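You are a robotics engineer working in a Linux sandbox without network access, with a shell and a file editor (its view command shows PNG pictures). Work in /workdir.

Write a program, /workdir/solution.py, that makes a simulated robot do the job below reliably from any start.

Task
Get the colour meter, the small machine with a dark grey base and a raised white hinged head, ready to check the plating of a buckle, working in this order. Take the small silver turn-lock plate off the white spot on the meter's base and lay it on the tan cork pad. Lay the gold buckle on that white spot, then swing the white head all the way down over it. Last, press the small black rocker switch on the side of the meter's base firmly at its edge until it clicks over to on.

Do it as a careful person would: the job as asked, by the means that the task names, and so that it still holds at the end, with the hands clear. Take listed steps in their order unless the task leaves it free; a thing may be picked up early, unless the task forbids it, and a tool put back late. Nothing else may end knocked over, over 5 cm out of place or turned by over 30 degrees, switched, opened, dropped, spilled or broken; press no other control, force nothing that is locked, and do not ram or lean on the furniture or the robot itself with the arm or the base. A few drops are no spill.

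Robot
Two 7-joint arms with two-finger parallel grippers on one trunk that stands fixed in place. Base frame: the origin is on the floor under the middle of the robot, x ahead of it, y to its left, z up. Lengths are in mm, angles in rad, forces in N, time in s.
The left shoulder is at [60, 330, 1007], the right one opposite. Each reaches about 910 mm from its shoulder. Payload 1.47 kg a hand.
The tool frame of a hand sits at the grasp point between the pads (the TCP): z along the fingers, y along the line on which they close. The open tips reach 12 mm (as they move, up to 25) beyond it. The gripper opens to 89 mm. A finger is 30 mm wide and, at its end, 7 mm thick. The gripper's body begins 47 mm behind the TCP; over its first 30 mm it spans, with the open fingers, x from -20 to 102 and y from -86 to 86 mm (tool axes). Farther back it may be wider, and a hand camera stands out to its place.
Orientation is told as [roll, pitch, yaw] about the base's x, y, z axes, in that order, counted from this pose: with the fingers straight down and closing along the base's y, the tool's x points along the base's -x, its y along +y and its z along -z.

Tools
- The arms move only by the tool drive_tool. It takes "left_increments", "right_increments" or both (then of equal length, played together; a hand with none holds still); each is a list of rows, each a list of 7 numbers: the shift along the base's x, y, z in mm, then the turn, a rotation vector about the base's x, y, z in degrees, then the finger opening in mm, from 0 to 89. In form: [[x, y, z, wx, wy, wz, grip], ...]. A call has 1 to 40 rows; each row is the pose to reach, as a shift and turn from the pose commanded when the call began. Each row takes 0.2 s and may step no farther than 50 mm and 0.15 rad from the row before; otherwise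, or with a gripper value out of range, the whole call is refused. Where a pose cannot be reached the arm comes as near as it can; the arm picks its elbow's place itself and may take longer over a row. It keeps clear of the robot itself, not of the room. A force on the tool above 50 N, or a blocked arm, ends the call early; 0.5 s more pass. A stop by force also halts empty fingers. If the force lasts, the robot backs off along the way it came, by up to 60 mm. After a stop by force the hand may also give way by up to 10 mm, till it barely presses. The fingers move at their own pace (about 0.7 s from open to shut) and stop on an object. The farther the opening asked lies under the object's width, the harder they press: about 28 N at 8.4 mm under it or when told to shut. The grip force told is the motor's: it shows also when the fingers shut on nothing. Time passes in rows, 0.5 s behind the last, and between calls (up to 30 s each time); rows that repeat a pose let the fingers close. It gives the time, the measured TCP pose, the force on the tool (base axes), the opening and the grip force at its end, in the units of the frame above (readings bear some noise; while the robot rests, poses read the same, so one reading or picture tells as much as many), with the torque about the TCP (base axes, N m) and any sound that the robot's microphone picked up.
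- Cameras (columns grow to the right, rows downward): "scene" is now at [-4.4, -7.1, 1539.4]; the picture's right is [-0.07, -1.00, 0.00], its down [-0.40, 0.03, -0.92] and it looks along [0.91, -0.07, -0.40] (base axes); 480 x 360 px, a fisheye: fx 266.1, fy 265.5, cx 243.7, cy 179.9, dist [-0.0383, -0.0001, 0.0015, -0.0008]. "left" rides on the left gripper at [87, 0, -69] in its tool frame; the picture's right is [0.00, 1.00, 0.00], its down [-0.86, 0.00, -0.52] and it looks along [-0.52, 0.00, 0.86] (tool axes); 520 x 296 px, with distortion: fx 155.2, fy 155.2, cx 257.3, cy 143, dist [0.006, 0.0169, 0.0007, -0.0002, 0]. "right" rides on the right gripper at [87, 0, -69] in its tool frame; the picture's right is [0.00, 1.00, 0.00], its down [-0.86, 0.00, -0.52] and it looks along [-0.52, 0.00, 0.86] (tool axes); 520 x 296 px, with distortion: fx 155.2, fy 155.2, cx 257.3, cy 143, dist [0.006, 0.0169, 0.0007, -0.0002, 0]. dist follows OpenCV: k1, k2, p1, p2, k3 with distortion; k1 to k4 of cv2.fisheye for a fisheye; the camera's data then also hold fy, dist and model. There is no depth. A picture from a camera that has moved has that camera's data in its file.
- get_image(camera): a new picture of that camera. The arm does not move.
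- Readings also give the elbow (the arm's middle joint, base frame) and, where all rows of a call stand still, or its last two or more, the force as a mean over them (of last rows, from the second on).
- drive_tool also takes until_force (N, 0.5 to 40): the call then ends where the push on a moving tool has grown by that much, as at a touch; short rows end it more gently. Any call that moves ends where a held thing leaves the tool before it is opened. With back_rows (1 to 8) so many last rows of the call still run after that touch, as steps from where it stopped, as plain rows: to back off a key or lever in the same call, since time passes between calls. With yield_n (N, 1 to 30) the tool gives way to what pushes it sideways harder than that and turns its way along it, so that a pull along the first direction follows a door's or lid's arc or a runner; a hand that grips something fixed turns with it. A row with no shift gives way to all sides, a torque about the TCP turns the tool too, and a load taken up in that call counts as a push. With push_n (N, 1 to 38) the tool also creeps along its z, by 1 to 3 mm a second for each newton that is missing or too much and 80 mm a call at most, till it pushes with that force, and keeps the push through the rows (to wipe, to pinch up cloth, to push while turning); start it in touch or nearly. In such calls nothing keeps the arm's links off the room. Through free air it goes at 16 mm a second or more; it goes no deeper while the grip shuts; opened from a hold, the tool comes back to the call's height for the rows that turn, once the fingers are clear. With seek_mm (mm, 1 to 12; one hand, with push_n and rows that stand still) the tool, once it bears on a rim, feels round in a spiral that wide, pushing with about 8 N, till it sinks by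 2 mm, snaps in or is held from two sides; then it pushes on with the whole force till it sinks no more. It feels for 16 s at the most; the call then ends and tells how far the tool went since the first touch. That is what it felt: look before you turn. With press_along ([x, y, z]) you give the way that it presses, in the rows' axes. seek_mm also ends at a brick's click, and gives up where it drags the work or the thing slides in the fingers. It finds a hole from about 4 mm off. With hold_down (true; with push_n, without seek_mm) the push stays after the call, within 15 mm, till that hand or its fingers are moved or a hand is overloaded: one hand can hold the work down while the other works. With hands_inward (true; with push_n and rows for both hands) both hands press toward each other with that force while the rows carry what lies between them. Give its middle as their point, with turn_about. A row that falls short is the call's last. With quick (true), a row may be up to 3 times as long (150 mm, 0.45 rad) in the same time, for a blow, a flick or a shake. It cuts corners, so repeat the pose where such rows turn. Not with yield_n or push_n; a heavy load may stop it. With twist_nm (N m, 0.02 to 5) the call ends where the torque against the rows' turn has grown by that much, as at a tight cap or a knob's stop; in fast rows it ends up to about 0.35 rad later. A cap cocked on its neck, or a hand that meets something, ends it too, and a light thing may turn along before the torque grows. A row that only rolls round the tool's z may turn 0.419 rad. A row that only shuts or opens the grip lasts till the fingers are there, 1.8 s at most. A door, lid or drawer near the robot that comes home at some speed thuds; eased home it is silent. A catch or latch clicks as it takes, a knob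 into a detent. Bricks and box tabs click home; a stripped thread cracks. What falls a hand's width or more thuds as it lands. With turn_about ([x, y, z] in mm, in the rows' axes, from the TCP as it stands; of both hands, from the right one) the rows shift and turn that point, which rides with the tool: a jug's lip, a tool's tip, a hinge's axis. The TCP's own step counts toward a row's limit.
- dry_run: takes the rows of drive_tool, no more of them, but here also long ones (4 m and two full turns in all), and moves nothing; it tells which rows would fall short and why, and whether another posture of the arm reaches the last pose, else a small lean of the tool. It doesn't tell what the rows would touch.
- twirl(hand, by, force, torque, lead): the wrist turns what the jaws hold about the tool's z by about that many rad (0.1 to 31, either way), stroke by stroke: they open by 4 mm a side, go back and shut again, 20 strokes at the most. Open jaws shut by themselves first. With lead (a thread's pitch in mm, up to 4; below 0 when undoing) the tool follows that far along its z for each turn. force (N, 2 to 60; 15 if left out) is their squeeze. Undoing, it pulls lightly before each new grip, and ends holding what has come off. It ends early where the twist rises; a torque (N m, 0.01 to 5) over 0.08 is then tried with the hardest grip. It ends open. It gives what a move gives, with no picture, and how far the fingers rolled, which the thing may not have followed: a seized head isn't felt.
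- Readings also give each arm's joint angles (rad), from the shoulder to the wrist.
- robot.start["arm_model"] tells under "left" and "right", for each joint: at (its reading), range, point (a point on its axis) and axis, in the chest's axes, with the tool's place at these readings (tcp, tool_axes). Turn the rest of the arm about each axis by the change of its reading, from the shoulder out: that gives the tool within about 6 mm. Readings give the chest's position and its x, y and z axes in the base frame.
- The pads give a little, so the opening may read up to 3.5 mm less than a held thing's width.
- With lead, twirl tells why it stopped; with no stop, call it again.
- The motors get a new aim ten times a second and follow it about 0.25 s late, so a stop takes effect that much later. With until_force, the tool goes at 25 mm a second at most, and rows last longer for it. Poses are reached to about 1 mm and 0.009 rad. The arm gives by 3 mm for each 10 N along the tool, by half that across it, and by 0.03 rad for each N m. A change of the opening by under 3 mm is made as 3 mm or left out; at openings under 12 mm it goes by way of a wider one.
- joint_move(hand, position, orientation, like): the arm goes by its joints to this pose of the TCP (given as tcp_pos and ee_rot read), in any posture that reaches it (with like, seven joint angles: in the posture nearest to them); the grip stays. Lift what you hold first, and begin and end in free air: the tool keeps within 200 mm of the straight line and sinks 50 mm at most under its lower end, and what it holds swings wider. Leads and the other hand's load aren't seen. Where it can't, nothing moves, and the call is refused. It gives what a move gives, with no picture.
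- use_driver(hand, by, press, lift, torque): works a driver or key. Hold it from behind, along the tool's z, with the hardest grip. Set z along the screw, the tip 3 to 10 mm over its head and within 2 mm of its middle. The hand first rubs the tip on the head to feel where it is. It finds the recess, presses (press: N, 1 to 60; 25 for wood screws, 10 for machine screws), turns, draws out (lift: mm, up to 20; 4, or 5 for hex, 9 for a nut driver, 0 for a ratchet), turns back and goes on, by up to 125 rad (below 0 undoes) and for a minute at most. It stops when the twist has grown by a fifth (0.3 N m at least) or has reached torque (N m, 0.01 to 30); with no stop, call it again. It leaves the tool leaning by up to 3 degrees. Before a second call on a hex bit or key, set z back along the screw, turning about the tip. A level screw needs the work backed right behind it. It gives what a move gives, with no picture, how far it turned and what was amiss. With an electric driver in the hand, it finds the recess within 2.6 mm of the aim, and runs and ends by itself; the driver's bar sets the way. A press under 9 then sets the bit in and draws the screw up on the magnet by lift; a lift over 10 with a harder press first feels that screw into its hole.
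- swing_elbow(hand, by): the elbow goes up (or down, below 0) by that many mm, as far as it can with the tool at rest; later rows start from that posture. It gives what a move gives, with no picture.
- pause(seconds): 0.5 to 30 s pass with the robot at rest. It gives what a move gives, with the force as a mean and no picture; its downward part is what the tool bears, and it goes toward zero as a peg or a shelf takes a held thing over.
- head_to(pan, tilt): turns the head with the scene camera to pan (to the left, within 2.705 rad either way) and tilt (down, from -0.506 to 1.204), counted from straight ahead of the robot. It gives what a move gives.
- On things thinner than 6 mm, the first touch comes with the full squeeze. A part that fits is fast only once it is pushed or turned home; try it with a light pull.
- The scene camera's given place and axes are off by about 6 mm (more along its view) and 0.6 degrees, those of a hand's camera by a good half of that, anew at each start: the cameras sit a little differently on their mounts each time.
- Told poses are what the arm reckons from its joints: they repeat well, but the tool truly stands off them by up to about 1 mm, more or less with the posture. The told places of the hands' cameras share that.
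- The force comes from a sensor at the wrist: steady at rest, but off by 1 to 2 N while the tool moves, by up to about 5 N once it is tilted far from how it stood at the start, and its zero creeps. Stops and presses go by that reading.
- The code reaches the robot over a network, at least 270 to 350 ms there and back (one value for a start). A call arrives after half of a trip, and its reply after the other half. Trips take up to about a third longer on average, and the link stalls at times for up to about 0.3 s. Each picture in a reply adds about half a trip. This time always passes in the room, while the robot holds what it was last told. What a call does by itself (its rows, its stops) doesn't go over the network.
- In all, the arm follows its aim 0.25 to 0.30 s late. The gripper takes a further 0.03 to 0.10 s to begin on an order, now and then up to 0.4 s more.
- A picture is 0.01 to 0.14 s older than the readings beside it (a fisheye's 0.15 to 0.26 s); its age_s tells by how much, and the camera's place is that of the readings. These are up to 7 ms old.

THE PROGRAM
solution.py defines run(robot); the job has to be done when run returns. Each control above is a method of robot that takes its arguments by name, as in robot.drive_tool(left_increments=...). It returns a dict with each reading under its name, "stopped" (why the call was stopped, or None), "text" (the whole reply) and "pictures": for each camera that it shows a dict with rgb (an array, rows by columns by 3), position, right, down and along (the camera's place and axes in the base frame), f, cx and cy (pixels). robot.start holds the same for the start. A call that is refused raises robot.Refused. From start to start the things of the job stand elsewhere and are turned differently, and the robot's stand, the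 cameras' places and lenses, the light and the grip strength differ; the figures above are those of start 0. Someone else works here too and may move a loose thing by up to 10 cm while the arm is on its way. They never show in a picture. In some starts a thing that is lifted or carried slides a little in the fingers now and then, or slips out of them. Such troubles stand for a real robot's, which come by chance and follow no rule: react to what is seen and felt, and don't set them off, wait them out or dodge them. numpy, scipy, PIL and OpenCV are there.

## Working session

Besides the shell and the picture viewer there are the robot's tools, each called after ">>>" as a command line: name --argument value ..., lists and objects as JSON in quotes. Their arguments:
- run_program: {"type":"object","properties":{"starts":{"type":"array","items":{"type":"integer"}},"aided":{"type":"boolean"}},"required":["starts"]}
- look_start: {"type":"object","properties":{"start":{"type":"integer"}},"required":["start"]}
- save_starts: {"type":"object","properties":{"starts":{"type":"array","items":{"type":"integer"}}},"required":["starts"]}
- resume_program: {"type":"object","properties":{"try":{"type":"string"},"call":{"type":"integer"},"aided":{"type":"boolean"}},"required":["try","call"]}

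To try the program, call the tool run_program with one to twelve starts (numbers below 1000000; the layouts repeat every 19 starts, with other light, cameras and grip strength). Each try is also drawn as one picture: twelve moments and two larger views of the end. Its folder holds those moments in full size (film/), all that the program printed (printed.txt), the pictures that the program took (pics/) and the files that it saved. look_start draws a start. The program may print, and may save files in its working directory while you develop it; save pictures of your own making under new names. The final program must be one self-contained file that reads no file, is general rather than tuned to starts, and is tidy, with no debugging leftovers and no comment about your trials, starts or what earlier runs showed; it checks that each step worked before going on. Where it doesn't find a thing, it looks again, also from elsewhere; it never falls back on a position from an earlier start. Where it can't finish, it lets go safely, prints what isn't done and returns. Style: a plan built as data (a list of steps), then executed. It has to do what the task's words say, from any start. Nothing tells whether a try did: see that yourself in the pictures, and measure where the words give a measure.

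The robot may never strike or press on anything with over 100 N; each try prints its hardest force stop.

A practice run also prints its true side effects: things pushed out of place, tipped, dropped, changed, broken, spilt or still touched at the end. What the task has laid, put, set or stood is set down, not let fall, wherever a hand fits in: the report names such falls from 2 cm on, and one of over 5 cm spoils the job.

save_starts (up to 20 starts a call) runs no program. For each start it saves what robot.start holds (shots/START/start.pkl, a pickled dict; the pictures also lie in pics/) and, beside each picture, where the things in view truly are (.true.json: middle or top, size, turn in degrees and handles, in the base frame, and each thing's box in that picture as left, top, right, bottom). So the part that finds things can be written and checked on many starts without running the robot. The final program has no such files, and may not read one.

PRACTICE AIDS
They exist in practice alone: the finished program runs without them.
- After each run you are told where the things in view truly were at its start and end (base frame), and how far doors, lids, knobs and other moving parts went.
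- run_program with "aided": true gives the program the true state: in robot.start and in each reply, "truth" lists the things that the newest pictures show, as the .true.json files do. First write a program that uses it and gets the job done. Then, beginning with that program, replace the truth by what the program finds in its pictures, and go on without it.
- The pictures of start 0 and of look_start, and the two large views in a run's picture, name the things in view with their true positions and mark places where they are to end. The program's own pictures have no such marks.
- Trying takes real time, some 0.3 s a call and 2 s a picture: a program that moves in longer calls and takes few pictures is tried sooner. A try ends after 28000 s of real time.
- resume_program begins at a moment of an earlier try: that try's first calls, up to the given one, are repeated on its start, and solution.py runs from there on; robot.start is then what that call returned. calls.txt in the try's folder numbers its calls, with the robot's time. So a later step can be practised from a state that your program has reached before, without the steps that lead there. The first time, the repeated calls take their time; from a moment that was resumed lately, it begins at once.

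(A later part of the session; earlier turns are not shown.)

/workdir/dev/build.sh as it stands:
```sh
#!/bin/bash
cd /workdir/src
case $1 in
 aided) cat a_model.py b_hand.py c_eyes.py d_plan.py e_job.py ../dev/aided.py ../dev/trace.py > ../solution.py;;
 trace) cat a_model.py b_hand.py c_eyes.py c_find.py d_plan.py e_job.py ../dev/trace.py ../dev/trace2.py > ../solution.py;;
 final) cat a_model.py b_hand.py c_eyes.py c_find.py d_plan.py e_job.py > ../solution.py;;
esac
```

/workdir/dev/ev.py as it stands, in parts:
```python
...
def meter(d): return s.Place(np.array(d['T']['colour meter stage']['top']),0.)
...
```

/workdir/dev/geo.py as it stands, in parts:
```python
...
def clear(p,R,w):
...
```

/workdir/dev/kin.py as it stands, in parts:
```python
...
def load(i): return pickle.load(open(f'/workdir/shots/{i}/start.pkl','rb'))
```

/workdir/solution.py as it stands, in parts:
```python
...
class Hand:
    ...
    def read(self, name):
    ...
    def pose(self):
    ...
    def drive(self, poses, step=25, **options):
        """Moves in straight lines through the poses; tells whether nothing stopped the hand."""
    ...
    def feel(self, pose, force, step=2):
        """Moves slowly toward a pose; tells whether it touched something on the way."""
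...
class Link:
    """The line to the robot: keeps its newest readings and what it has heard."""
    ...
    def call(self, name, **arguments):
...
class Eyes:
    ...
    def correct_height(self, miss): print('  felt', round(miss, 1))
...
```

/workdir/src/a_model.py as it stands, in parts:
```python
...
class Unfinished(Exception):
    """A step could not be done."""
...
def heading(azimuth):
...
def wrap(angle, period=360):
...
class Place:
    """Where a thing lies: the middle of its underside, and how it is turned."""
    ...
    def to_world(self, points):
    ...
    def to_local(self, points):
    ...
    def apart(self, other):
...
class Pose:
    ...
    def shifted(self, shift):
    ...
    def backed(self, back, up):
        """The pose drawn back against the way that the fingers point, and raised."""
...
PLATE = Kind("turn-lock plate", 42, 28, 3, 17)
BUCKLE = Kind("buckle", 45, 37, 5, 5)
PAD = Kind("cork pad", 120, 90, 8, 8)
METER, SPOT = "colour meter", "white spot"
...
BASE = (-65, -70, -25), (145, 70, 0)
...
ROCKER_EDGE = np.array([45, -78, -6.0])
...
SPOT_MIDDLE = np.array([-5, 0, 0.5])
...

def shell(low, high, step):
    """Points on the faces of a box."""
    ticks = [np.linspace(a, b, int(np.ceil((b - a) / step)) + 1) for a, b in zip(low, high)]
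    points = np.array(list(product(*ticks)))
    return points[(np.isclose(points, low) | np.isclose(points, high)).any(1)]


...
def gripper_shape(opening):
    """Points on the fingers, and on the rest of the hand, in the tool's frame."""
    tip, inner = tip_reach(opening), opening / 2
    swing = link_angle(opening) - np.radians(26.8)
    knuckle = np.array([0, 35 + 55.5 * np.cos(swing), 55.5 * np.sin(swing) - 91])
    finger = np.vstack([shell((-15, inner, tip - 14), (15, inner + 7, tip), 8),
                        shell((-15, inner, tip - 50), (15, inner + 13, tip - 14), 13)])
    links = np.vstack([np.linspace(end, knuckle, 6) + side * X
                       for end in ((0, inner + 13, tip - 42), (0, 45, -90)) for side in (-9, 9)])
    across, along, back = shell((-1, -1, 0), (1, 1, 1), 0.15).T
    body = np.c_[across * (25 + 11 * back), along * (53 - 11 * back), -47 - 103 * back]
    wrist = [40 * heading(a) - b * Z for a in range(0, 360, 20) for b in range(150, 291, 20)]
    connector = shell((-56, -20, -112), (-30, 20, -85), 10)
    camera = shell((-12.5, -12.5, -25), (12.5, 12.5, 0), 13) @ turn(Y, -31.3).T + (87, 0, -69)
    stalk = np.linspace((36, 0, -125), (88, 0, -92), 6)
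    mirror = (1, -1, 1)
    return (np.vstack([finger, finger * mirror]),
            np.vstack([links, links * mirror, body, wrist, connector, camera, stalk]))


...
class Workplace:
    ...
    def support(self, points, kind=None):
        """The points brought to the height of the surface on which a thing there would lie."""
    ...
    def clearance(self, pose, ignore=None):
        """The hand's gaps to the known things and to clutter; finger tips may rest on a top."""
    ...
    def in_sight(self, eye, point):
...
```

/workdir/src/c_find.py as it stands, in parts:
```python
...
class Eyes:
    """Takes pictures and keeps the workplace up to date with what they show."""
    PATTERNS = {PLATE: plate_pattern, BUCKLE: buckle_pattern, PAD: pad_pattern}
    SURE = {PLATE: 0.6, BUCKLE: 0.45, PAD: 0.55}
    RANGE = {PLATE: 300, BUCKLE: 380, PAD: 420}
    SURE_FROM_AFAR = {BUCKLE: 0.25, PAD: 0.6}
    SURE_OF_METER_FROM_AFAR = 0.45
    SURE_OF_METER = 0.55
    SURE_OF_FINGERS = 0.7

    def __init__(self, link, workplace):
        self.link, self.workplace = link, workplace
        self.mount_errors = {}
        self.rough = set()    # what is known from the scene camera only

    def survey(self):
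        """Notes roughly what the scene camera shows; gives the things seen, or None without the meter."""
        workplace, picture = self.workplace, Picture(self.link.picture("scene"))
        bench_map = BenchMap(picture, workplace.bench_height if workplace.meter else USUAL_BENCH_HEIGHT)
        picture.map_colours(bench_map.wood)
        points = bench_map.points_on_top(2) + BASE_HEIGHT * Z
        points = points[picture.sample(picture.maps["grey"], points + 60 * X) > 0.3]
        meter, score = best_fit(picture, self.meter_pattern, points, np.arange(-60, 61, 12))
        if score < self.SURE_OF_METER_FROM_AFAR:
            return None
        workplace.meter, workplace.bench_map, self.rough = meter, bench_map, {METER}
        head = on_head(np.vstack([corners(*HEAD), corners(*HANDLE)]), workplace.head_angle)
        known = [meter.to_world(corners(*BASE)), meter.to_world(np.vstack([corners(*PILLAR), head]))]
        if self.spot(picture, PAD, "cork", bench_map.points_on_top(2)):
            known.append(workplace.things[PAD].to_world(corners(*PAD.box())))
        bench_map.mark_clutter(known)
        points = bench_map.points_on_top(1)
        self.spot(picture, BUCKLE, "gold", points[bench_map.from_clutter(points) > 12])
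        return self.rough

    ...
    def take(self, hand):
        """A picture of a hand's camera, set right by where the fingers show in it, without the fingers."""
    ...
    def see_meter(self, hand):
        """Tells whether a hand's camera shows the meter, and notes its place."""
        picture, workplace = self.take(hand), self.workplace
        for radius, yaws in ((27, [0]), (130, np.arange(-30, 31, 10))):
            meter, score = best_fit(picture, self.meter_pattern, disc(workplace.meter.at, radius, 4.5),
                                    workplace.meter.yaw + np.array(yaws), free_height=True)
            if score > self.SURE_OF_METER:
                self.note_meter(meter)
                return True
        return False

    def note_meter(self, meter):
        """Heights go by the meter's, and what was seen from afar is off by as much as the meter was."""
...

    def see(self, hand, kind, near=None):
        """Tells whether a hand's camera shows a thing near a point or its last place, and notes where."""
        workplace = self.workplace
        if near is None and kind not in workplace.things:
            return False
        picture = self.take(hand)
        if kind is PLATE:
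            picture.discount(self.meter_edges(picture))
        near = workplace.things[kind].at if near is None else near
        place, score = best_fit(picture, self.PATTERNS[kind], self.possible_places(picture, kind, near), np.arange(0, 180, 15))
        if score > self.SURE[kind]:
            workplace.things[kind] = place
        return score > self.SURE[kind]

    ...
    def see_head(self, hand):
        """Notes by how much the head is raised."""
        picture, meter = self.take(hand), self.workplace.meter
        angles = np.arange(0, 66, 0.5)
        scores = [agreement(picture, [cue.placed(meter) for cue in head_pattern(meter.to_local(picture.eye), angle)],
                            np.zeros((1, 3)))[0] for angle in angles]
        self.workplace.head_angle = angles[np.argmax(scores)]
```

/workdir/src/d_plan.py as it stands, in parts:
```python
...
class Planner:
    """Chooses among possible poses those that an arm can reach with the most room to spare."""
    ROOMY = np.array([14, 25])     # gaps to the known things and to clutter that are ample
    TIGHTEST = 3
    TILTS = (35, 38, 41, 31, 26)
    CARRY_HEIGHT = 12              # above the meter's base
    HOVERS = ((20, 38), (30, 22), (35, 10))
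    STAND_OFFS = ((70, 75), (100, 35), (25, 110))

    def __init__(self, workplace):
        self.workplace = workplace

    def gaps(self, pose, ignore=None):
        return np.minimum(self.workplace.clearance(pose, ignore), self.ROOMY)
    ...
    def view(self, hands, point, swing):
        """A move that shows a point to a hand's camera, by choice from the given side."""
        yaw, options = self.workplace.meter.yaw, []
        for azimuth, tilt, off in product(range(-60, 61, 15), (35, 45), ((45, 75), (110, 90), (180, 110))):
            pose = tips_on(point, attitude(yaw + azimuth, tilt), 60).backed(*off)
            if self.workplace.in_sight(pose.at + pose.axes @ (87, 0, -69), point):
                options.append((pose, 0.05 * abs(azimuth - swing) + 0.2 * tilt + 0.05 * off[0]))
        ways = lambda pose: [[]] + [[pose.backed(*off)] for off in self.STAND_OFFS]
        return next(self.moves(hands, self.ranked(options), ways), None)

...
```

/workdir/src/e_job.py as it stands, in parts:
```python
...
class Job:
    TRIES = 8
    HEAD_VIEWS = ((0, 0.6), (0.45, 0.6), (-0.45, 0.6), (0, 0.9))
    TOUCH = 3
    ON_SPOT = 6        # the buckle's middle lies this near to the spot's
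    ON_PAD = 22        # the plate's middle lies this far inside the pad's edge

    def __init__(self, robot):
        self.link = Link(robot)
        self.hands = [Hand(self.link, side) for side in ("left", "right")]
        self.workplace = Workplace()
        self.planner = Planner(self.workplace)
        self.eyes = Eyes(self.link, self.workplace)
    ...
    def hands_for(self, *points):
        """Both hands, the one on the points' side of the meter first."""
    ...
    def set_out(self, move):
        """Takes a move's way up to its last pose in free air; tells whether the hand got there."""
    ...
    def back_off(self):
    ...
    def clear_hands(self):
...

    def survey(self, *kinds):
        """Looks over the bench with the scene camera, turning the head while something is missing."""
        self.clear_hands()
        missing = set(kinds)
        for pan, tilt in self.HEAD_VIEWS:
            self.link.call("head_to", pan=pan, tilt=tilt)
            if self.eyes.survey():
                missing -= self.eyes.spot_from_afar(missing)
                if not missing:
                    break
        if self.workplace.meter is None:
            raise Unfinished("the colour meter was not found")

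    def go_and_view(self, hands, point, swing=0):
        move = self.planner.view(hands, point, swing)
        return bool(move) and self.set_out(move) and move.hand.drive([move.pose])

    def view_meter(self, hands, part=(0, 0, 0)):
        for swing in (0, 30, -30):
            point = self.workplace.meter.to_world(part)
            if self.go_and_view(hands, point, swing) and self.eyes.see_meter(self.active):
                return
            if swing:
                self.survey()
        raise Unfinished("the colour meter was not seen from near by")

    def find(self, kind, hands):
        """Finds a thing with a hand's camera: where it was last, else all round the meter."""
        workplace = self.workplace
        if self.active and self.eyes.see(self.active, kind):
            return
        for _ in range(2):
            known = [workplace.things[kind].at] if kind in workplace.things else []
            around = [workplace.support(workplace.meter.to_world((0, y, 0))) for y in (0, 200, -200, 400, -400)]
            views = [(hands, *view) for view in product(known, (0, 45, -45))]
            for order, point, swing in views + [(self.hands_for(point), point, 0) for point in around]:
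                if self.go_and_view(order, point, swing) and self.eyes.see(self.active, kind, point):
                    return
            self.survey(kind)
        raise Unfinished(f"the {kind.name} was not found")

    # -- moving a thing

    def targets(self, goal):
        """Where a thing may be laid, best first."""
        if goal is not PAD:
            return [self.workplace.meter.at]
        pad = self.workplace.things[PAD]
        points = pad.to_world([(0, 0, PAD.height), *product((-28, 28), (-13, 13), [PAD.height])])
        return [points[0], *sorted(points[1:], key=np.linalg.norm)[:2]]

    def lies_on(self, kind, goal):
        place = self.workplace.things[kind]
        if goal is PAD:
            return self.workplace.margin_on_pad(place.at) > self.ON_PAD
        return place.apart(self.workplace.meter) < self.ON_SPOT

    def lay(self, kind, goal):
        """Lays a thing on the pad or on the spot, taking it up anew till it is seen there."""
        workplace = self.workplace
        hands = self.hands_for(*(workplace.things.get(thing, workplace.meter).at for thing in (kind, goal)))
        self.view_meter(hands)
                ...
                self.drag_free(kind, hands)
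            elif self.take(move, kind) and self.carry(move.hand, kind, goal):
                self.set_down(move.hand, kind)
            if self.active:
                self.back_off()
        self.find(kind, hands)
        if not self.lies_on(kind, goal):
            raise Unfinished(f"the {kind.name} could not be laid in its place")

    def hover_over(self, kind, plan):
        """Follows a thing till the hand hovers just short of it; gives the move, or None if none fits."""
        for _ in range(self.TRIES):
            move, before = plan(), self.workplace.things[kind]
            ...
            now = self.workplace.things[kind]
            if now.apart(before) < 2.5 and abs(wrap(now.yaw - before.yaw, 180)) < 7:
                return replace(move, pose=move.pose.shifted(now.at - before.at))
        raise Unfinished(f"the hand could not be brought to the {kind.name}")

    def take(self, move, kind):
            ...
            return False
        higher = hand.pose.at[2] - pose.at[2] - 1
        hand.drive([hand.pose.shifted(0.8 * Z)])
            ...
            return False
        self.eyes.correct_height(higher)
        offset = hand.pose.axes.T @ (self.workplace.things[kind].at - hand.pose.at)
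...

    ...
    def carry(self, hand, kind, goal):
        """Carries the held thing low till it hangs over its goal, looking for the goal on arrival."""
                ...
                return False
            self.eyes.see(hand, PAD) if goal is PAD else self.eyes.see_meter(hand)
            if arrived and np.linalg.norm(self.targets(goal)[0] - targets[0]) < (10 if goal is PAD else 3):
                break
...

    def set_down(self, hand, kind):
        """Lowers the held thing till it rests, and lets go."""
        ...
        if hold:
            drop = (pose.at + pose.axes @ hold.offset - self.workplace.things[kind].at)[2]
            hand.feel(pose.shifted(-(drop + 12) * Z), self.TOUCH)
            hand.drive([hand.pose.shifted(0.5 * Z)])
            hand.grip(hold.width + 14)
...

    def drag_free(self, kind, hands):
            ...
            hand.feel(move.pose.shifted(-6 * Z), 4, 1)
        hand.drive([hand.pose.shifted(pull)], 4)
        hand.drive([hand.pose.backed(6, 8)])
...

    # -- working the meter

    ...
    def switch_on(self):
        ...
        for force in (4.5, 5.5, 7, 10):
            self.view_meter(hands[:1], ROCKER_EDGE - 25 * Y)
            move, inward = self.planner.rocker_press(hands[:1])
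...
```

```bash
cd /workdir/src; ls ../runs/013_start20/pics | head -8; grep -h -A12 '"colour meter head"' ../shots/*/pics/*scene.true.json | grep '"now"' | sort | uniq -c; python - <<'EOF'
p='c_find.py'; t=open(p).read()
t=t.replace("SURE = {PLATE: 0.6, BUCKLE: 0.45, PAD: 0.55}","SURE = {PLATE: 0.83, BUCKLE: 0.4, PAD: 0.6}")
t=t.replace("    SURE_OF_FINGERS","    SURE_OF_HEAD = 0.35\n    SURE_OF_FINGERS",1)
t=t.replace("""        self.rough = set()    # what is known from the scene camera only
""","""        self.rough = set()    # what is known from the scene camera only
        self.height_felt = False
""")
t=t.replace("workplace.meter.yaw + np.array(yaws), free_height=True)","workplace.meter.yaw + np.array(yaws), free_height=not self.height_felt)")
t=t.replace("""        workplace.meter, workplace.bench_map, self.rough = meter, bench_map, {METER}
""","""        workplace.meter, workplace.bench_map, self.rough = meter, bench_map, {METER}
        if PLATE not in workplace.things:
            workplace.things[PLATE] = Place(meter.at, meter.yaw + 90)
            self.rough.add(PLATE)
""")
t=t.replace('''    def see(self, hand, kind''','''    def note_felt_height(self, higher):
        """Sets all heights right by how much higher than expected a top was felt."""
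        self.note_meter(replace(self.workplace.meter, at=self.workplace.meter.at + higher * Z))
        self.height_felt = True

    def see(self, hand, kind''')
t=t.replace('''        self.workplace.head_angle = angles[np.argmax(scores)]''','''        if max(scores) > self.SURE_OF_HEAD:
            self.workplace.head_angle = angles[np.argmax(scores)]''').replace('"""Notes by how much the head is raised."""','"""Notes by how much the head is raised, if the picture shows it."""')
open(p,'w').write(t)

p='d_plan.py'; t=open(p).read()
t=t.replace("    TIGHTEST = 3\n","    TIGHTEST = 3\n    VIEWING_GAP = 35\n")
t=t.replace('''            if self.workplace.in_sight(pose.at + pose.axes @ (87, 0, -69), point):
''','''            if (self.workplace.in_sight(pose.at + pose.axes @ CAMERA, point)
                    and self.workplace.clearance(pose)[0] > self.VIEWING_GAP):
''')
open(p,'w').write(t)
p='a_model.py'; t=open(p).read()
t=t.replace("def shell(low","CAMERA = np.array([87, 0, -69.0])\n\n\ndef shell(low").replace(".T + (87, 0, -69)",".T + CAMERA")
open(p,'w').write(t)

p='e_job.py'; t=open(p).read()
t=t.replace('''    ON_SPOT = 6 ''','''    ON_SPOT = 7 ''')
old=t[t.index("    def survey(self"):t.index("    # -- moving a thing")]
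new='''    def survey(self, *kinds):
        """Looks over the bench with the scene camera, turning the head while something is missing."""
        self.clear_hands()
        missing = {METER, *kinds}
        for pan, tilt in self.HEAD_VIEWS:
            self.link.call("head_to", pan=pan, tilt=tilt)
            missing -= self.eyes.survey()
            if not missing:
                return
        if METER in missing:
            raise Unfinished("the colour meter was not found")

    def go_and_view(self, hands, point, swing=0):
        move = self.planner.view(hands, point, swing)
        return bool(move) and self.set_out(move) and move.hand.drive([move.pose])

    def view_meter(self, hands, part=(0, 0, 0)):
        for swing in (0, 30, -30, 0):
            point = self.workplace.meter.to_world(part)
            if self.go_and_view(hands, point, swing) and self.eyes.see_meter(self.active):
                return
            if swing:
                self.survey()
        raise Unfinished("the colour meter was not seen from near by")

    def find(self, kind, hands):
        """Finds a thing with a hand's camera: where it was last, else all round the meter."""
        workplace = self.workplace
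        if self.active and self.eyes.see(self.active, kind):
            return
        for again in (False, True):
            if again:
                self.survey(*{kind} - {PLATE})
                self.view_meter(hands)
            known = [workplace.things[kind].at] if kind in workplace.things else []
            around = workplace.support(workplace.meter.to_world(self.SEARCH_POINTS))
            views = [(hands, *view) for view in product(known, (0, 45, -45))]
            for order, point, swing in views + [(self.hands_for(point), point, 0) for point in around]:
                if self.go_and_view(order, point, swing) and self.eyes.see(self.active, kind, point):
                    return
        raise Unfinished(f"the {kind.name} was not found")

    def see_goal(self, goal):
        return self.eyes.see(self.active, PAD) if goal is PAD else self.eyes.see_meter(self.active)

'''
t=t.replace(old,new)
t=t.replace('''    TOUCH = 3
''','''    SEARCH_POINTS = [(x, y, 0) for x, y in ((0, 0), (-120, 0), (0, 170), (0, 340), (130, 200), (0, -170), (0, -340), (130, -200))]
    TOUCH = 3
''')
t=t.replace("return [self.workplace.meter.at]","return [self.workplace.meter.to_world(SPOT_MIDDLE * (0.5, 0, 0))]")
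t=t.replace("return place.apart(self.workplace.meter) < self.ON_SPOT","return place.apart(Place(self.targets(SPOT)[0])) < self.ON_SPOT")
t=t.replace('''            elif self.take(move, kind) and self.carry(move.hand, kind, goal):
                self.set_down(move.hand, kind)
            if self.active:
                self.back_off()
''','''                self.back_off()
            elif self.take(move, kind) and self.carry(move.hand, kind, goal):
                self.set_down(move.hand, kind)
                self.back_off()
                self.see_goal(goal)
            else:
                self.back_off()
''')
t=t.replace('''            if now.apart(before) < 2.5 and abs(wrap(now.yaw - before.yaw, 180)) < 7:
                return replace(move, pose=move.pose.shifted(now.at - before.at))
''','''            pose = move.pose.shifted(now.at - before.at)
            if (now.apart(before) < 5 and abs(wrap(now.yaw - before.yaw, 180)) < 8
                    and self.planner.gaps(pose, kind)[0] >= self.planner.TIGHTEST - 1):
                return replace(move, pose=pose)
''')
t=t.replace("higher = hand.pose.at[2] - pose.at[2] - 1","higher = hand.pose.at[2] - pose.at[2]").replace("self.eyes.correct_height(higher)","self.eyes.note_felt_height(higher)")
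t=t.replace("            self.eyes.see(hand, PAD) if goal is PAD else self.eyes.see_meter(hand)\n","            self.see_goal(goal)\n")
t=t.replace('''            drop = (pose.at + pose.axes @ hold.offset - self.workplace.things[kind].at)[2]
            hand.feel(pose.shifted(-(drop + 12) * Z), self.TOUCH)
''','''            above_bench = (pose.at + pose.axes @ hold.offset)[2] - self.workplace.bench_height
            hand.feel(pose.shifted(-(above_bench + 10) * Z), self.TOUCH)
''')
old=t[t.index("        hand.drive([hand.pose.shifted(pull)], 4)"):t.index("    # -- working the meter")]
new='''        hand.drive([hand.pose.shifted(pull)], 4, push_n=4, press_along=[0, 0, -1])
        hand.drive([hand.pose.backed(6, 8)])
        place = self.workplace.things[kind]
        self.workplace.things[kind] = replace(place, at=place.at + pull)

'''
t=t.replace(old,new)
t=t.replace("self.view_meter(hands[:1], ROCKER_EDGE - 25 * Y)","self.view_meter(hands[:1], (-50, BASE[0][1], 0))")
open(p,'w').write(t)
p='c_find.py'; t=open(p).read()
t=t.replace('"""Notes roughly what the scene camera shows; gives the things seen, or None without the meter."""','"""Notes roughly what the scene camera shows; gives the set of things seen."""').replace('''        if score < self.SURE_OF_METER_FROM_AFAR:
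            return None''','''        if score < self.SURE_OF_METER_FROM_AFAR:
            return set()''')
open(p,'w').write(t)
EOF
cat > ../dev/trace2.py <<'EOF'


import pickle, time
def print(*a): open('log.txt', 'a').write(' '.join(map(str, a)) + '\n')
_fits, _T, _n = [], {}, [0]
_best_fit = best_fit
def best_fit(*a, **k):
    r = _best_fit(*a, **k); _fits.append(r); return r
def _picture(self, camera):
    r = self.call("get_image", camera=camera); _n[0] += 1
    _T.update({t['name']: t for t in r.get('truth') or []})
    pickle.dump({'pic': r['pictures'][camera], 'truth': r.get('truth'), 'state': {k: v for k, v in self.reading.items() if k not in ('pictures', 'arm_model', 'truth')}}, open(f'{_n[0]:02d}_{camera}.pkl', 'wb'))
    return r['pictures'][camera]
Link.picture = _picture
def _true(name):
    t = _T.get(name)
    if not t: return None
    if name == METER: return Place(np.array(t['centre']) * [1, 1, 0] - 40 * heading(t['yaw'] - 180) + 1025 * Z, t['yaw'] - 180)
    return Place(np.array([*t['centre'][:2], t['foot_top_z'][0]]), t['yaw'])
def _tell(e, name, fit):
    p, sc = fit; t = _true(name)
    if p is None: return f'{name}: none'
    where = p.at if name == METER else e.workplace.meter.to_local(p.at)
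    return f"{name}: {sc:.2f} at {where.round(1)} {p.yaw:.0f}" + (f" err {(p.at - t.at).round(1)} {wrap(p.yaw - t.yaw, 180):.0f}" + (f" TILT {_T[name]['tilt']}" if _T[name].get('tilt') else '') if t else '')
def _eyes(name, show):
    f = getattr(Eyes, name)
    def g(self, *a):
        _fits.clear(); t = time.process_time(); r = f(self, *a)
        print(f"  [{_n[0]}] t={self.link.reading['time']} {'' if r or r is None else 'MISS '}{show(self, *a)} ({time.process_time() - t:.1f}s)"); return r
    setattr(Eyes, name, g)
np.set_printoptions(suppress=True)
_eyes('survey', lambda e: ' | '.join(_tell(e, n, f) for n, f in zip((METER, PAD.name, BUCKLE.name), _fits)))
_eyes('see_meter', lambda e, h: h.side + ' ' + _tell(e, METER, _fits[-1]))
_eyes('see', lambda e, h, k, near=None: h.side + ' ' + (_tell(e, k.name, _fits[-1]) if _fits else k.name))
_eyes('see_head', lambda e, h: f"head {e.workplace.head_angle} true {_T.get('colour meter head', {}).get('now')}")
_eyes('note_felt_height', lambda e, z: f"felt {z:.1f} -> {e.workplace.bench_height:.1f}")
_eyes('find_mount_error', lambda e, side, *a: f"mount {side} {np.round(e.mount_errors.get(side, np.nan), 1)}")
EOF
../dev/build.sh trace; python -c "import ast;ast.parse(open('/workdir/solution.py').read())"; python - <<'EOF'
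import pickle
d=pickle.load(open('/workdir/runs/013_start20/02_meter.pkl','rb'))
for t in d['truth']: print(t)
EOF
```

```text
000_left.json
000_left.png
000_right.json
000_right.png
000_scene.json
000_scene.png
005_scene.json
005_scene.png
      1 {"time_s": 0.0, "things": [{"name": "turn-lock plate", "centre": [585.0, -50.0, 1033.0], "size": [42.0, 28.0, 17.0], "yaw": -90.0, "tilt": 0, "foot_top_z": [1025.0, 1042.0], "box": [291, 144, 305, 154]}, {"name": "cork pad", "centre": [520.0, -382.0, 1004.0], "size": [120.0, 90.0, 8.0], "yaw": 103.0, "tilt": 0, "foot_top_z": [1000.0, 1008.0], "box": [383, 170, 425, 198]}, {"name": "buckle", "centre": [683.0, 333.0, 1002.0], "size": [45.0, 37.0, 5.0], "yaw": 75.0, "tilt": 0, "foot_top_z": [1000.0, 1005.0], "box": [174, 122, 189, 131]}, {"name": "colour meter stage", "top": [585.0, -50.0, 1025.0], "size": [100.0, 120.0], "yaw": -180.0}, {"name": "colour meter head", "centre": [651.0, -50.0, 1148.0], "handles": [[600.0, -50.0, 1236.0]], "moves": "turns", "axis": [0.0, 1.0, 0.0], "pivot": [690.0, -50.0, 1080.0], "now": 64.5, "shut_open": [0.0, 65.0], "box": [286, 76, 323, 123]}]}
      1 {"time_s": 0.0, "things": [{"name": "turn-lock plate", "centre": [635.0, 100.0, 1033.0], "size": [42.0, 28.0, 17.0], "yaw": -90.0, "tilt": 0, "foot_top_z": [1025.0, 1042.0], "box": [252, 147, 266, 155]}, {"name": "cork pad", "centre": [581.0, -88.0, 1004.0], "size": [120.0, 90.0, 8.0], "yaw": -89.0, "tilt": 0, "foot_top_z": [1000.0, 1008.0], "box": [298, 163, 340, 190]}, {"name": "buckle", "centre": [680.0, 232.0, 1002.0], "size": [45.0, 37.0, 5.0], "yaw": 136.0, "tilt": 0, "foot_top_z": [1000.0, 1005.0], "box": [213, 140, 229, 149]}, {"name": "colour meter stage", "top": [635.0, 100.0, 1025.0], "size": [100.0, 120.0], "yaw": 180.0}, {"name": "colour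 meter head", "centre": [701.0, 100.0, 1148.0], "handles": [[650.0, 100.0, 1236.0]], "moves": "turns", "axis": [0.0, 1.0, 0.0], "pivot": [740.0, 100.0, 1080.0], "now": 64.5, "shut_open": [0.0, 65.0], "box": [249, 83, 277, 126]}]}
      1 {"time_s": 0.0, "things": [{"name": "turn-lock plate", "centre": [635.0, 50.0, 1033.0], "size": [42.0, 28.0, 17.0], "yaw": -90.0, "tilt": 0, "foot_top_z": [1025.0, 1042.0], "box": [178, 213, 192, 221]}, {"name": "cork pad", "centre": [781.0, -260.0, 1004.0], "size": [120.0, 90.0, 8.0], "yaw": 146.0, "tilt": 0, "foot_top_z": [1000.0, 1008.0], "box": [253, 179, 286, 200]}, {"name": "buckle", "centre": [698.0, 224.0, 1002.0], "size": [45.0, 37.0, 5.0], "yaw": 19.0, "tilt": 0, "foot_top_z": [1000.0, 1005.0], "box": [130, 210, 143, 221]}, {"name": "colour meter stage", "top": [635.0, 50.0, 1025.0], "size": [100.0, 120.0], "yaw": 180.0}, {"name": "colour meter head", "centre": [701.0, 50.0, 1148.0], "handles": [[650.0, 50.0, 1236.0]], "moves": "turns", "axis": [0.0, 1.0, 0.0], "pivot": [740.0, 50.0, 1080.0], "now": 64.5, "shut_open": [0.0, 65.0], "box": [166, 150, 195, 192]}]}
      1 {"time_s": 0.0, "things": [{"name": "turn-lock plate", "centre": [635.0, 50.0, 1033.0], "size": [42.0, 28.0, 17.0], "yaw": -90.0, "tilt": 0, "foot_top_z": [1025.0, 1042.0], "box": [184, 318, 198, 327]}, {"name": "cork pad", "centre": [697.0, -169.0, 1004.0], "size": [120.0, 90.0, 8.0], "yaw": 16.0, "tilt": 0, "foot_top_z": [1000.0, 1008.0], "box": [239, 300, 279, 328]}, {"name": "buckle", "centre": [622.0, 302.0, 1002.0], "size": [45.0, 37.0, 5.0], "yaw": -19.0, "tilt": 0, "foot_top_z": [1000.0, 1005.0], "box": [105, 319, 124, 333]}, {"name": "colour meter stage", "top": [635.0, 50.0, 1025.0], "size": [100.0, 120.0], "yaw": 180.0}, {"name": "colour meter head", "centre":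 [701.0, 50.0, 1148.0], "handles": [[650.0, 50.0, 1236.0]], "moves": "turns", "axis": [0.0, 1.0, 0.0], "pivot": [740.0, 50.0, 1080.0], "now": 64.5, "shut_open": [0.0, 65.0], "box": [173, 259, 202, 298]}]}
      1 {"time_s": 0.0, "things": [{"name": "turn-lock plate", "centre": [635.0, 50.0, 1033.0], "size": [42.0, 28.0, 17.0], "yaw": -90.0, "tilt": 0, "foot_top_z": [1025.0, 1042.0], "box": [207, 218, 221, 226]}, {"name": "cork pad", "centre": [744.0, -117.0, 1004.0], "size": [120.0, 90.0, 8.0], "yaw": 40.0, "tilt": 0, "foot_top_z": [1000.0, 1008.0], "box": [244, 197, 286, 221]}, {"name": "buckle", "centre": [517.0, 238.0, 1002.0], "size": [45.0, 37.0, 5.0], "yaw": 22.0, "tilt": 0, "foot_top_z": [1000.0, 1005.0], "box": [141, 247, 155, 260]}, {"name": "colour meter stage", "top": [635.0, 50.0, 1025.0], "size": [100.0, 120.0], "yaw": -180.0}, {"name": "colour meter head", "centre": [701.0, 50.0, 1148.0], "handles": [[650.0, 50.0, 1236.0]], "moves": "turns", "axis": [0.0, 1.0, 0.0], "pivot": [740.0, 50.0, 1080.0], "now": 64.5, "shut_open": [0.0, 65.0], "box": [200, 156, 226, 196]}]}
      1 {"time_s": 0.0, "things": [{"name": "turn-lock plate", "centre": [635.0, 50.0, 1033.0], "size": [42.0, 28.0, 17.0], "yaw": -90.0, "tilt": 0, "foot_top_z": [1025.0, 1042.0], "box": [215, 245, 229, 253]}, {"name": "cork pad", "centre": [703.0, -264.0, 1004.0], "size": [120.0, 90.0, 8.0], "yaw": -143.0, "tilt": 0, "foot_top_z": [1000.0, 1008.0], "box": [294, 227, 337, 256]}, {"name": "buckle", "centre": [734.0, 379.0, 1002.0], "size": [45.0, 37.0, 5.0], "yaw": 139.0, "tilt": 0, "foot_top_z": [1000.0, 1005.0], "box": [127, 228, 142, 238]}, {"name": "colour meter stage", "top": [635.0, 50.0, 1025.0], "size": [100.0, 120.0], "yaw": -180.0}, {"name": "colour meter head", "centre": [701.0, 50.0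, 1148.0], "handles": [[650.0, 50.0, 1236.0]], "moves": "turns", "axis": [0.0, 1.0, 0.0], "pivot": [740.0, 50.0, 1080.0], "now": 64.5, "shut_open": [0.0, 65.0], "box": [208, 184, 234, 222]}]}
      1 {"time_s": 0.0, "things": [{"name": "turn-lock plate", "centre": [635.0, 50.0, 1033.0], "size": [42.0, 28.0, 17.0], "yaw": -90.0, "tilt": 0, "foot_top_z": [1025.0, 1042.0], "box": [237, 221, 252, 229]}, {"name": "cork pad", "centre": [723.0, -112.0, 1004.0], "size": [120.0, 90.0, 8.0], "yaw": 105.0, "tilt": 0, "foot_top_z": [1000.0, 1008.0], "box": [273, 206, 315, 227]}, {"name": "buckle", "centre": [533.0, 200.0, 1002.0], "size": [45.0, 37.0, 5.0], "yaw": -23.0, "tilt": 0, "foot_top_z": [1000.0, 1005.0], "box": [182, 244, 200, 258]}, {"name": "colour meter stage", "top": [635.0, 50.0, 1025.0], "size": [100.0, 120.0], "yaw": 180.0}, {"name": "colour meter head", "centre": [701.0, 50.0, 1148.0], "handles": [[650.0, 50.0, 1236.0]], "moves": "turns", "axis": [0.0, 1.0, 0.0], "pivot": [740.0, 50.0, 1080.0], "now": 64.5, "shut_open": [0.0, 65.0], "box": [233, 160, 258, 200]}]}
      1 {"time_s": 0.0, "things": [{"name": "turn-lock plate", "centre": [685.0, 0.0, 1033.0], "size": [42.0, 28.0, 17.0], "yaw": -90.0, "tilt": 0, "foot_top_z": [1025.0, 1042.0], "box": [188, 273, 201, 280]}, {"name": "cork pad", "centre": [790.0, -159.0, 1004.0], "size": [120.0, 90.0, 8.0], "yaw": -92.0, "tilt": 0, "foot_top_z": [1000.0, 1008.0], "box": [219, 253, 252, 270]}, {"name": "buckle", "centre": [575.0, 315.0, 1002.0], "size": [45.0, 37.0, 5.0], "yaw": -19.0, "tilt": 0, "foot_top_z": [1000.0, 1005.0], "box": [90, 300, 109, 315]}, {"name": "colour meter stage", "top": [685.0, 0.0, 1025.0], "size": [100.0, 120.0], "yaw": 180.0}, {"name": "colour meter head", "centre": [751.0, 0.0, 1148.0], "handles":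 [[700.0, 0.0, 1236.0]], "moves": "turns", "axis": [0.0, 1.0, 0.0], "pivot": [790.0, 0.0, 1080.0], "now": 64.5, "shut_open": [0.0, 65.0], "box": [177, 215, 202, 254]}]}
      1 {"time_s": 0.0, "things": [{"name": "turn-lock plate", "centre": [685.0, 0.0, 1033.0], "size": [42.0, 28.0, 17.0], "yaw": -90.0, "tilt": 0, "foot_top_z": [1025.0, 1042.0], "box": [289, 163, 302, 171]}, {"name": "cork pad", "centre": [823.0, -252.0, 1004.0], "size": [120.0, 90.0, 8.0], "yaw": 91.0, "tilt": 0, "foot_top_z": [1000.0, 1008.0], "box": [345, 151, 378, 169]}, {"name": "buckle", "centre": [668.0, 346.0, 1002.0], "size": [45.0, 37.0, 5.0], "yaw": -35.0, "tilt": 0, "foot_top_z": [1000.0, 1005.0], "box": [184, 159, 200, 168]}, {"name": "colour meter stage", "top": [685.0, 0.0, 1025.0], "size": [100.0, 120.0], "yaw": 180.0}, {"name": "colour meter head", "centre": [751.0, 0.0, 1148.0], "handles": [[700.0, 0.0, 1236.0]], "moves": "turns", "axis": [0.0, 1.0, 0.0], "pivot": [790.0, 0.0, 1080.0], "now": 64.5, "shut_open": [0.0, 65.0], "box": [286, 101, 315, 144]}]}
      1 {"time_s": 0.0, "things": [{"name": "turn-lock plate", "centre": [685.0, 100.0, 1033.0], "size": [42.0, 28.0, 17.0], "yaw": -90.0, "tilt": 0, "foot_top_z": [1025.0, 1042.0], "box": [194, 282, 207, 290]}, {"name": "cork pad", "centre": [675.0, -172.0, 1004.0], "size": [120.0, 90.0, 8.0], "yaw": -152.0, "tilt": 0, "foot_top_z": [1000.0, 1008.0], "box": [262, 277, 307, 307]}, {"name": "buckle", "centre": [750.0, 217.0, 1002.0], "size": [45.0, 37.0, 5.0], "yaw": -119.0, "tilt": 0, "foot_top_z": [1000.0, 1005.0], "box": [162, 276, 178, 285]}, {"name": "colour meter stage", "top": [685.0, 100.0, 1025.0], "size": [100.0, 120.0], "yaw": -180.0}, {"name": "colour meter head", "centre": [751.0, 100.0, 1148.0], "handles": [[700.0, 100.0,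 1236.0]], "moves": "turns", "axis": [0.0, 1.0, 0.0], "pivot": [790.0, 100.0, 1080.0], "now": 64.5, "shut_open": [0.0, 65.0], "box": [185, 224, 213, 262]}]}
      1 {"time_s": 0.0, "things": [{"name": "turn-lock plate", "centre": [685.0, 100.0, 1033.0], "size": [42.0, 28.0, 17.0], "yaw": -90.0, "tilt": 0, "foot_top_z": [1025.0, 1042.0], "box": [208, 197, 222, 204]}, {"name": "cork pad", "centre": [599.0, -115.0, 1004.0], "size": [120.0, 90.0, 8.0], "yaw": -18.0, "tilt": 0, "foot_top_z": [1000.0, 1008.0], "box": [265, 209, 302, 243]}, {"name": "buckle", "centre": [684.0, 497.0, 1002.0], "size": [45.0, 37.0, 5.0], "yaw": -10.0, "tilt": 0, "foot_top_z": [1000.0, 1005.0], "box": [101, 198, 114, 208]}, {"name": "colour meter stage", "top": [685.0, 100.0, 1025.0], "size": [100.0, 120.0], "yaw": -180.0}, {"name": "colour meter head", "centre": [751.0, 100.0, 1148.0], "handles": [[700.0, 100.0, 1236.0]], "moves": "turns", "axis": [0.0, 1.0, 0.0], "pivot": [790.0, 100.0, 1080.0], "now": 64.5, "shut_open": [0.0, 65.0], "box": [201, 136, 228, 176]}]}
      1 {"time_s": 0.0, "things": [{"name": "turn-lock plate", "centre": [685.0, 100.0, 1033.0], "size": [42.0, 28.0, 17.0], "yaw": -90.0, "tilt": 0, "foot_top_z": [1025.0, 1042.0], "box": [238, 116, 252, 123]}, {"name": "cork pad", "centre": [632.0, -61.0, 1004.0], "size": [120.0, 90.0, 8.0], "yaw": -176.0, "tilt": 0, "foot_top_z": [1000.0, 1008.0], "box": [279, 126, 310, 154]}, {"name": "buckle", "centre": [584.0, 499.0, 1002.0], "size": [45.0, 37.0, 5.0], "yaw": 135.0, "tilt": 0, "foot_top_z": [1000.0, 1005.0], "box": [117, 133, 131, 143]}, {"name": "colour meter stage", "top": [685.0, 100.0, 1025.0], "size": [100.0, 120.0], "yaw": -180.0}, {"name": "colour meter head", "centre": [751.0, 100.0, 1148.0], "handles": [[700.0, 100.0, 1236.0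]], "moves": "turns", "axis": [0.0, 1.0, 0.0], "pivot": [790.0, 100.0, 1080.0], "now": 64.5, "shut_open": [0.0, 65.0], "box": [233, 56, 261, 96]}]}
      1 {"time_s": 0.0, "things": [{"name": "turn-lock plate", "centre": [685.0, 100.0, 1033.0], "size": [42.0, 28.0, 17.0], "yaw": -90.0, "tilt": 0, "foot_top_z": [1025.0, 1042.0], "box": [287, 112, 302, 122]}, {"name": "cork pad", "centre": [716.0, -202.0, 1004.0], "size": [120.0, 90.0, 8.0], "yaw": 6.0, "tilt": 0, "foot_top_z": [1000.0, 1008.0], "box": [368, 127, 398, 155]}, {"name": "buckle", "centre": [565.0, 587.0, 1002.0], "size": [45.0, 37.0, 5.0], "yaw": -78.0, "tilt": 0, "foot_top_z": [1000.0, 1005.0], "box": [138, 115, 153, 123]}, {"name": "colour meter stage", "top": [685.0, 100.0, 1025.0], "size": [100.0, 120.0], "yaw": -180.0}, {"name": "colour meter head", "centre": [751.0, 100.0, 1148.0], "handles": [[700.0, 100.0, 1236.0]], "moves": "turns", "axis": [0.0, 1.0, 0.0], "pivot": [790.0, 100.0, 1080.0], "now": 64.5, "shut_open": [0.0, 65.0], "box": [287, 52, 318, 95]}]}
      1 {"time_s": 0.0, "things": [{"name": "turn-lock plate", "centre": [685.0, 50.0, 1033.0], "size": [42.0, 28.0, 17.0], "yaw": -90.0, "tilt": 0, "foot_top_z": [1025.0, 1042.0], "box": [209, 222, 223, 230]}, {"name": "cork pad", "centre": [735.0, -176.0, 1004.0], "size": [120.0, 90.0, 8.0], "yaw": 19.0, "tilt": 0, "foot_top_z": [1000.0, 1008.0], "box": [264, 209, 303, 235]}, {"name": "buckle", "centre": [659.0, 464.0, 1002.0], "size": [45.0, 37.0, 5.0], "yaw": 36.0, "tilt": 0, "foot_top_z": [1000.0, 1005.0], "box": [95, 230, 107, 241]}, {"name": "colour meter stage", "top": [685.0, 50.0, 1025.0], "size": [100.0, 120.0], "yaw": -180.0}, {"name": "colour meter head", "centre": [751.0, 50.0, 1148.0], "handles": [[700.0, 50.0, 1236.0]], "moves": "turns",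 "axis": [0.0, 1.0, 0.0], "pivot": [790.0, 50.0, 1080.0], "now": 64.5, "shut_open": [0.0, 65.0], "box": [201, 164, 226, 201]}]}
      1 {"time_s": 0.0, "things": [{"name": "turn-lock plate", "centre": [685.0, 50.0, 1033.0], "size": [42.0, 28.0, 17.0], "yaw": -90.0, "tilt": 0, "foot_top_z": [1025.0, 1042.0], "box": [256, 272, 271, 280]}, {"name": "cork pad", "centre": [676.0, -293.0, 1004.0], "size": [120.0, 90.0, 8.0], "yaw": -166.0, "tilt": 0, "foot_top_z": [1000.0, 1008.0], "box": [343, 271, 387, 304]}, {"name": "buckle", "centre": [701.0, 217.0, 1002.0], "size": [45.0, 37.0, 5.0], "yaw": -70.0, "tilt": 0, "foot_top_z": [1000.0, 1005.0], "box": [208, 270, 221, 279]}, {"name": "colour meter stage", "top": [685.0, 50.0, 1025.0], "size": [100.0, 120.0], "yaw": -180.0}, {"name": "colour meter head", "centre": [751.0, 50.0, 1148.0], "handles": [[700.0, 50.0, 1236.0]], "moves": "turns", "axis": [0.0, 1.0, 0.0], "pivot": [790.0, 50.0, 1080.0], "now": 64.5, "shut_open": [0.0, 65.0], "box": [255, 214, 280, 253]}]}
      1 {"time_s": 0.0, "things": [{"name": "turn-lock plate", "centre": [735.0, 100.0, 1033.0], "size": [42.0, 28.0, 17.0], "yaw": -90.0, "tilt": 0, "foot_top_z": [1025.0, 1042.0], "box": [179, 157, 192, 165]}, {"name": "cork pad", "centre": [699.0, -157.0, 1004.0], "size": [120.0, 90.0, 8.0], "yaw": -138.0, "tilt": 0, "foot_top_z": [1000.0, 1008.0], "box": [241, 156, 286, 183]}, {"name": "buckle", "centre": [695.0, 449.0, 1002.0], "size": [45.0, 37.0, 5.0], "yaw": 53.0, "tilt": 0, "foot_top_z": [1000.0, 1005.0], "box": [86, 178, 99, 187]}, {"name": "colour meter stage", "top": [735.0, 100.0, 1025.0], "size": [100.0, 120.0], "yaw": -180.0}, {"name": "colour meter head", "centre": [801.0, 100.0, 1148.0], "handles": [[750.0, 100.0, 1236.0]], "moves": "turns", "axis": [0.0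, 1.0, 0.0], "pivot": [840.0, 100.0, 1080.0], "now": 64.5, "shut_open": [0.0, 65.0], "box": [167, 99, 197, 139]}]}
      1 {"time_s": 0.0, "things": [{"name": "turn-lock plate", "centre": [735.0, 50.0, 1033.0], "size": [42.0, 28.0, 17.0], "yaw": -90.0, "tilt": 0, "foot_top_z": [1025.0, 1042.0], "box": [182, 159, 193, 165]}, {"name": "cork pad", "centre": [719.0, -233.0, 1004.0], "size": [120.0, 90.0, 8.0], "yaw": 13.0, "tilt": 0, "foot_top_z": [1000.0, 1008.0], "box": [252, 151, 289, 176]}, {"name": "buckle", "centre": [687.0, 468.0, 1002.0], "size": [45.0, 37.0, 5.0], "yaw": -43.0, "tilt": 0, "foot_top_z": [1000.0, 1005.0], "box": [71, 184, 83, 195]}, {"name": "colour meter stage", "top": [735.0, 50.0, 1025.0], "size": [100.0, 120.0], "yaw": 180.0}, {"name": "colour meter head", "centre": [801.0, 50.0, 1148.0], "handles": [[750.0, 50.0, 1236.0]], "moves": "turns", "axis": [0.0, 1.0, 0.0], "pivot": [840.0, 50.0, 1080.0], "now": 64.5, "shut_open": [0.0, 65.0], "box": [169, 102, 197, 141]}]}
      1 {"time_s": 0.0, "things": [{"name": "turn-lock plate", "centre": [735.0, 50.0, 1033.0], "size": [42.0, 28.0, 17.0], "yaw": -90.0, "tilt": 0, "foot_top_z": [1025.0, 1042.0], "box": [203, 231, 215, 238]}, {"name": "cork pad", "centre": [872.0, -211.0, 1004.0], "size": [120.0, 90.0, 8.0], "yaw": 59.0, "tilt": 0, "foot_top_z": [1000.0, 1008.0], "box": [268, 208, 297, 228]}, {"name": "buckle", "centre": [657.0, 418.0, 1002.0], "size": [45.0, 37.0, 5.0], "yaw": -70.0, "tilt": 0, "foot_top_z": [1000.0, 1005.0], "box": [97, 247, 111, 257]}, {"name": "colour meter stage", "top": [735.0, 50.0, 1025.0], "size": [100.0, 120.0], "yaw": 180.0}, {"name": "colour meter head", "centre": [801.0, 50.0, 1148.0], "handles": [[750.0, 50.0, 1236.0]], "moves": "turns", "axis": [0.0, 1.0, 0.0], "pivot":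 [840.0, 50.0, 1080.0], "now": 64.5, "shut_open": [0.0, 65.0], "box": [195, 173, 220, 212]}]}
      1 {"time_s": 0.0, "things": [{"name": "turn-lock plate", "centre": [735.0, 50.0, 1033.0], "size": [42.0, 28.0, 17.0], "yaw": -90.0, "tilt": 0, "foot_top_z": [1025.0, 1042.0], "box": [258, 106, 271, 113]}, {"name": "cork pad", "centre": [772.0, -286.0, 1004.0], "size": [120.0, 90.0, 8.0], "yaw": 69.0, "tilt": 0, "foot_top_z": [1000.0, 1008.0], "box": [339, 108, 376, 133]}, {"name": "buckle", "centre": [611.0, 164.0, 1002.0], "size": [45.0, 37.0, 5.0], "yaw": -163.0, "tilt": 0, "foot_top_z": [1000.0, 1005.0], "box": [217, 131, 230, 141]}, {"name": "colour meter stage", "top": [735.0, 50.0, 1025.0], "size": [100.0, 120.0], "yaw": -180.0}, {"name": "colour meter head", "centre": [801.0, 50.0, 1148.0], "handles": [[750.0, 50.0, 1236.0]], "moves": "turns", "axis": [0.0, 1.0, 0.0], "pivot": [840.0, 50.0, 1080.0], "now": 64.5, "shut_open": [0.0, 65.0], "box": [256, 48, 281, 87]}]}
{'name': 'turn-lock plate', 'centre': [585.0, -50.0, 1033.0], 'size': [42.0, 28.0, 17.0], 'yaw': -90.0, 'tilt': 0, 'foot_top_z': [1025.0, 1042.0]}
{'name': 'cork pad', 'centre': [520.0, -382.0, 1004.0], 'size': [120.0, 90.0, 8.0], 'yaw': 103.0, 'tilt': 0, 'foot_top_z': [1000.0, 1008.0]}
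{'name': 'buckle', 'centre': [683.0, 333.0, 1002.0], 'size': [45.0, 37.0, 5.0], 'yaw': 75.0, 'tilt': 0, 'foot_top_z': [1000.0, 1005.0]}
{'name': 'colour meter stage', 'top': [585.0, -50.0, 1025.0], 'size': [100.0, 120.0], 'yaw': 180.0}
{'name': 'colour meter head', 'centre': [651.0, -50.0, 1148.0], 'handles': [[600.0, -50.0, 1236.0]], 'moves': 'turns', 'axis': [0.0, 1.0, 0.0], 'pivot': [690.0, -50.0, 1080.0], 'now': 64.5, 'shut_open': [0.0, 65.0]}
{'name': 'colour meter switch', 'centre': [630.0, -126.0, 1012.0], 'moves': 'turns', 'axis': [-1.0, 0.0, 0.0], 'pivot': [630.0, -124.0, 1012.0], 'now': -7.0, 'shut_open': [-7.0, 7.0]}
{'name': 'colour meter', 'centre': [625.0, -50.0, 1037.0], 'size': [140.0, 210.0, 75.0], 'yaw': -90.0, 'tilt': 0, 'foot_top_z': [1000.0, 1075.0]}
{'name': 'sample key', 'centre': [553.0, 466.0, 1050.0], 'handles': [[552.0, 466.0, 1051.0]], 'moves': 'slides', 'axis': [0.78, 0.0, -0.62], 'now': -0.0, 'shut_open': [0.0, 2.0]}
{'name': 'counting scale tare key', 'centre': [553.0, 438.0, 1050.0], 'handles': [[552.0, 438.0, 1051.0]], 'moves': 'slides', 'axis': [0.78, 0.0, -0.62], 'now': -0.0, 'shut_open': [0.0, 2.0]}
{'name': 'counting scale', 'centre': [680.0, 570.0, 1040.0], 'size': [320.0, 300.0, 80.0], 'yaw': -90.0, 'tilt': 0, 'foot_top_z': [1000.0, 1080.0]}
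{'name': 'counting scale pan', 'centre': [708.0, 570.0, 1099.0], 'moves': 'slides', 'axis': [0.0, 0.0, -1.0], 'now': 0.5, 'shut_open': [-2.0, 12.0]}
```

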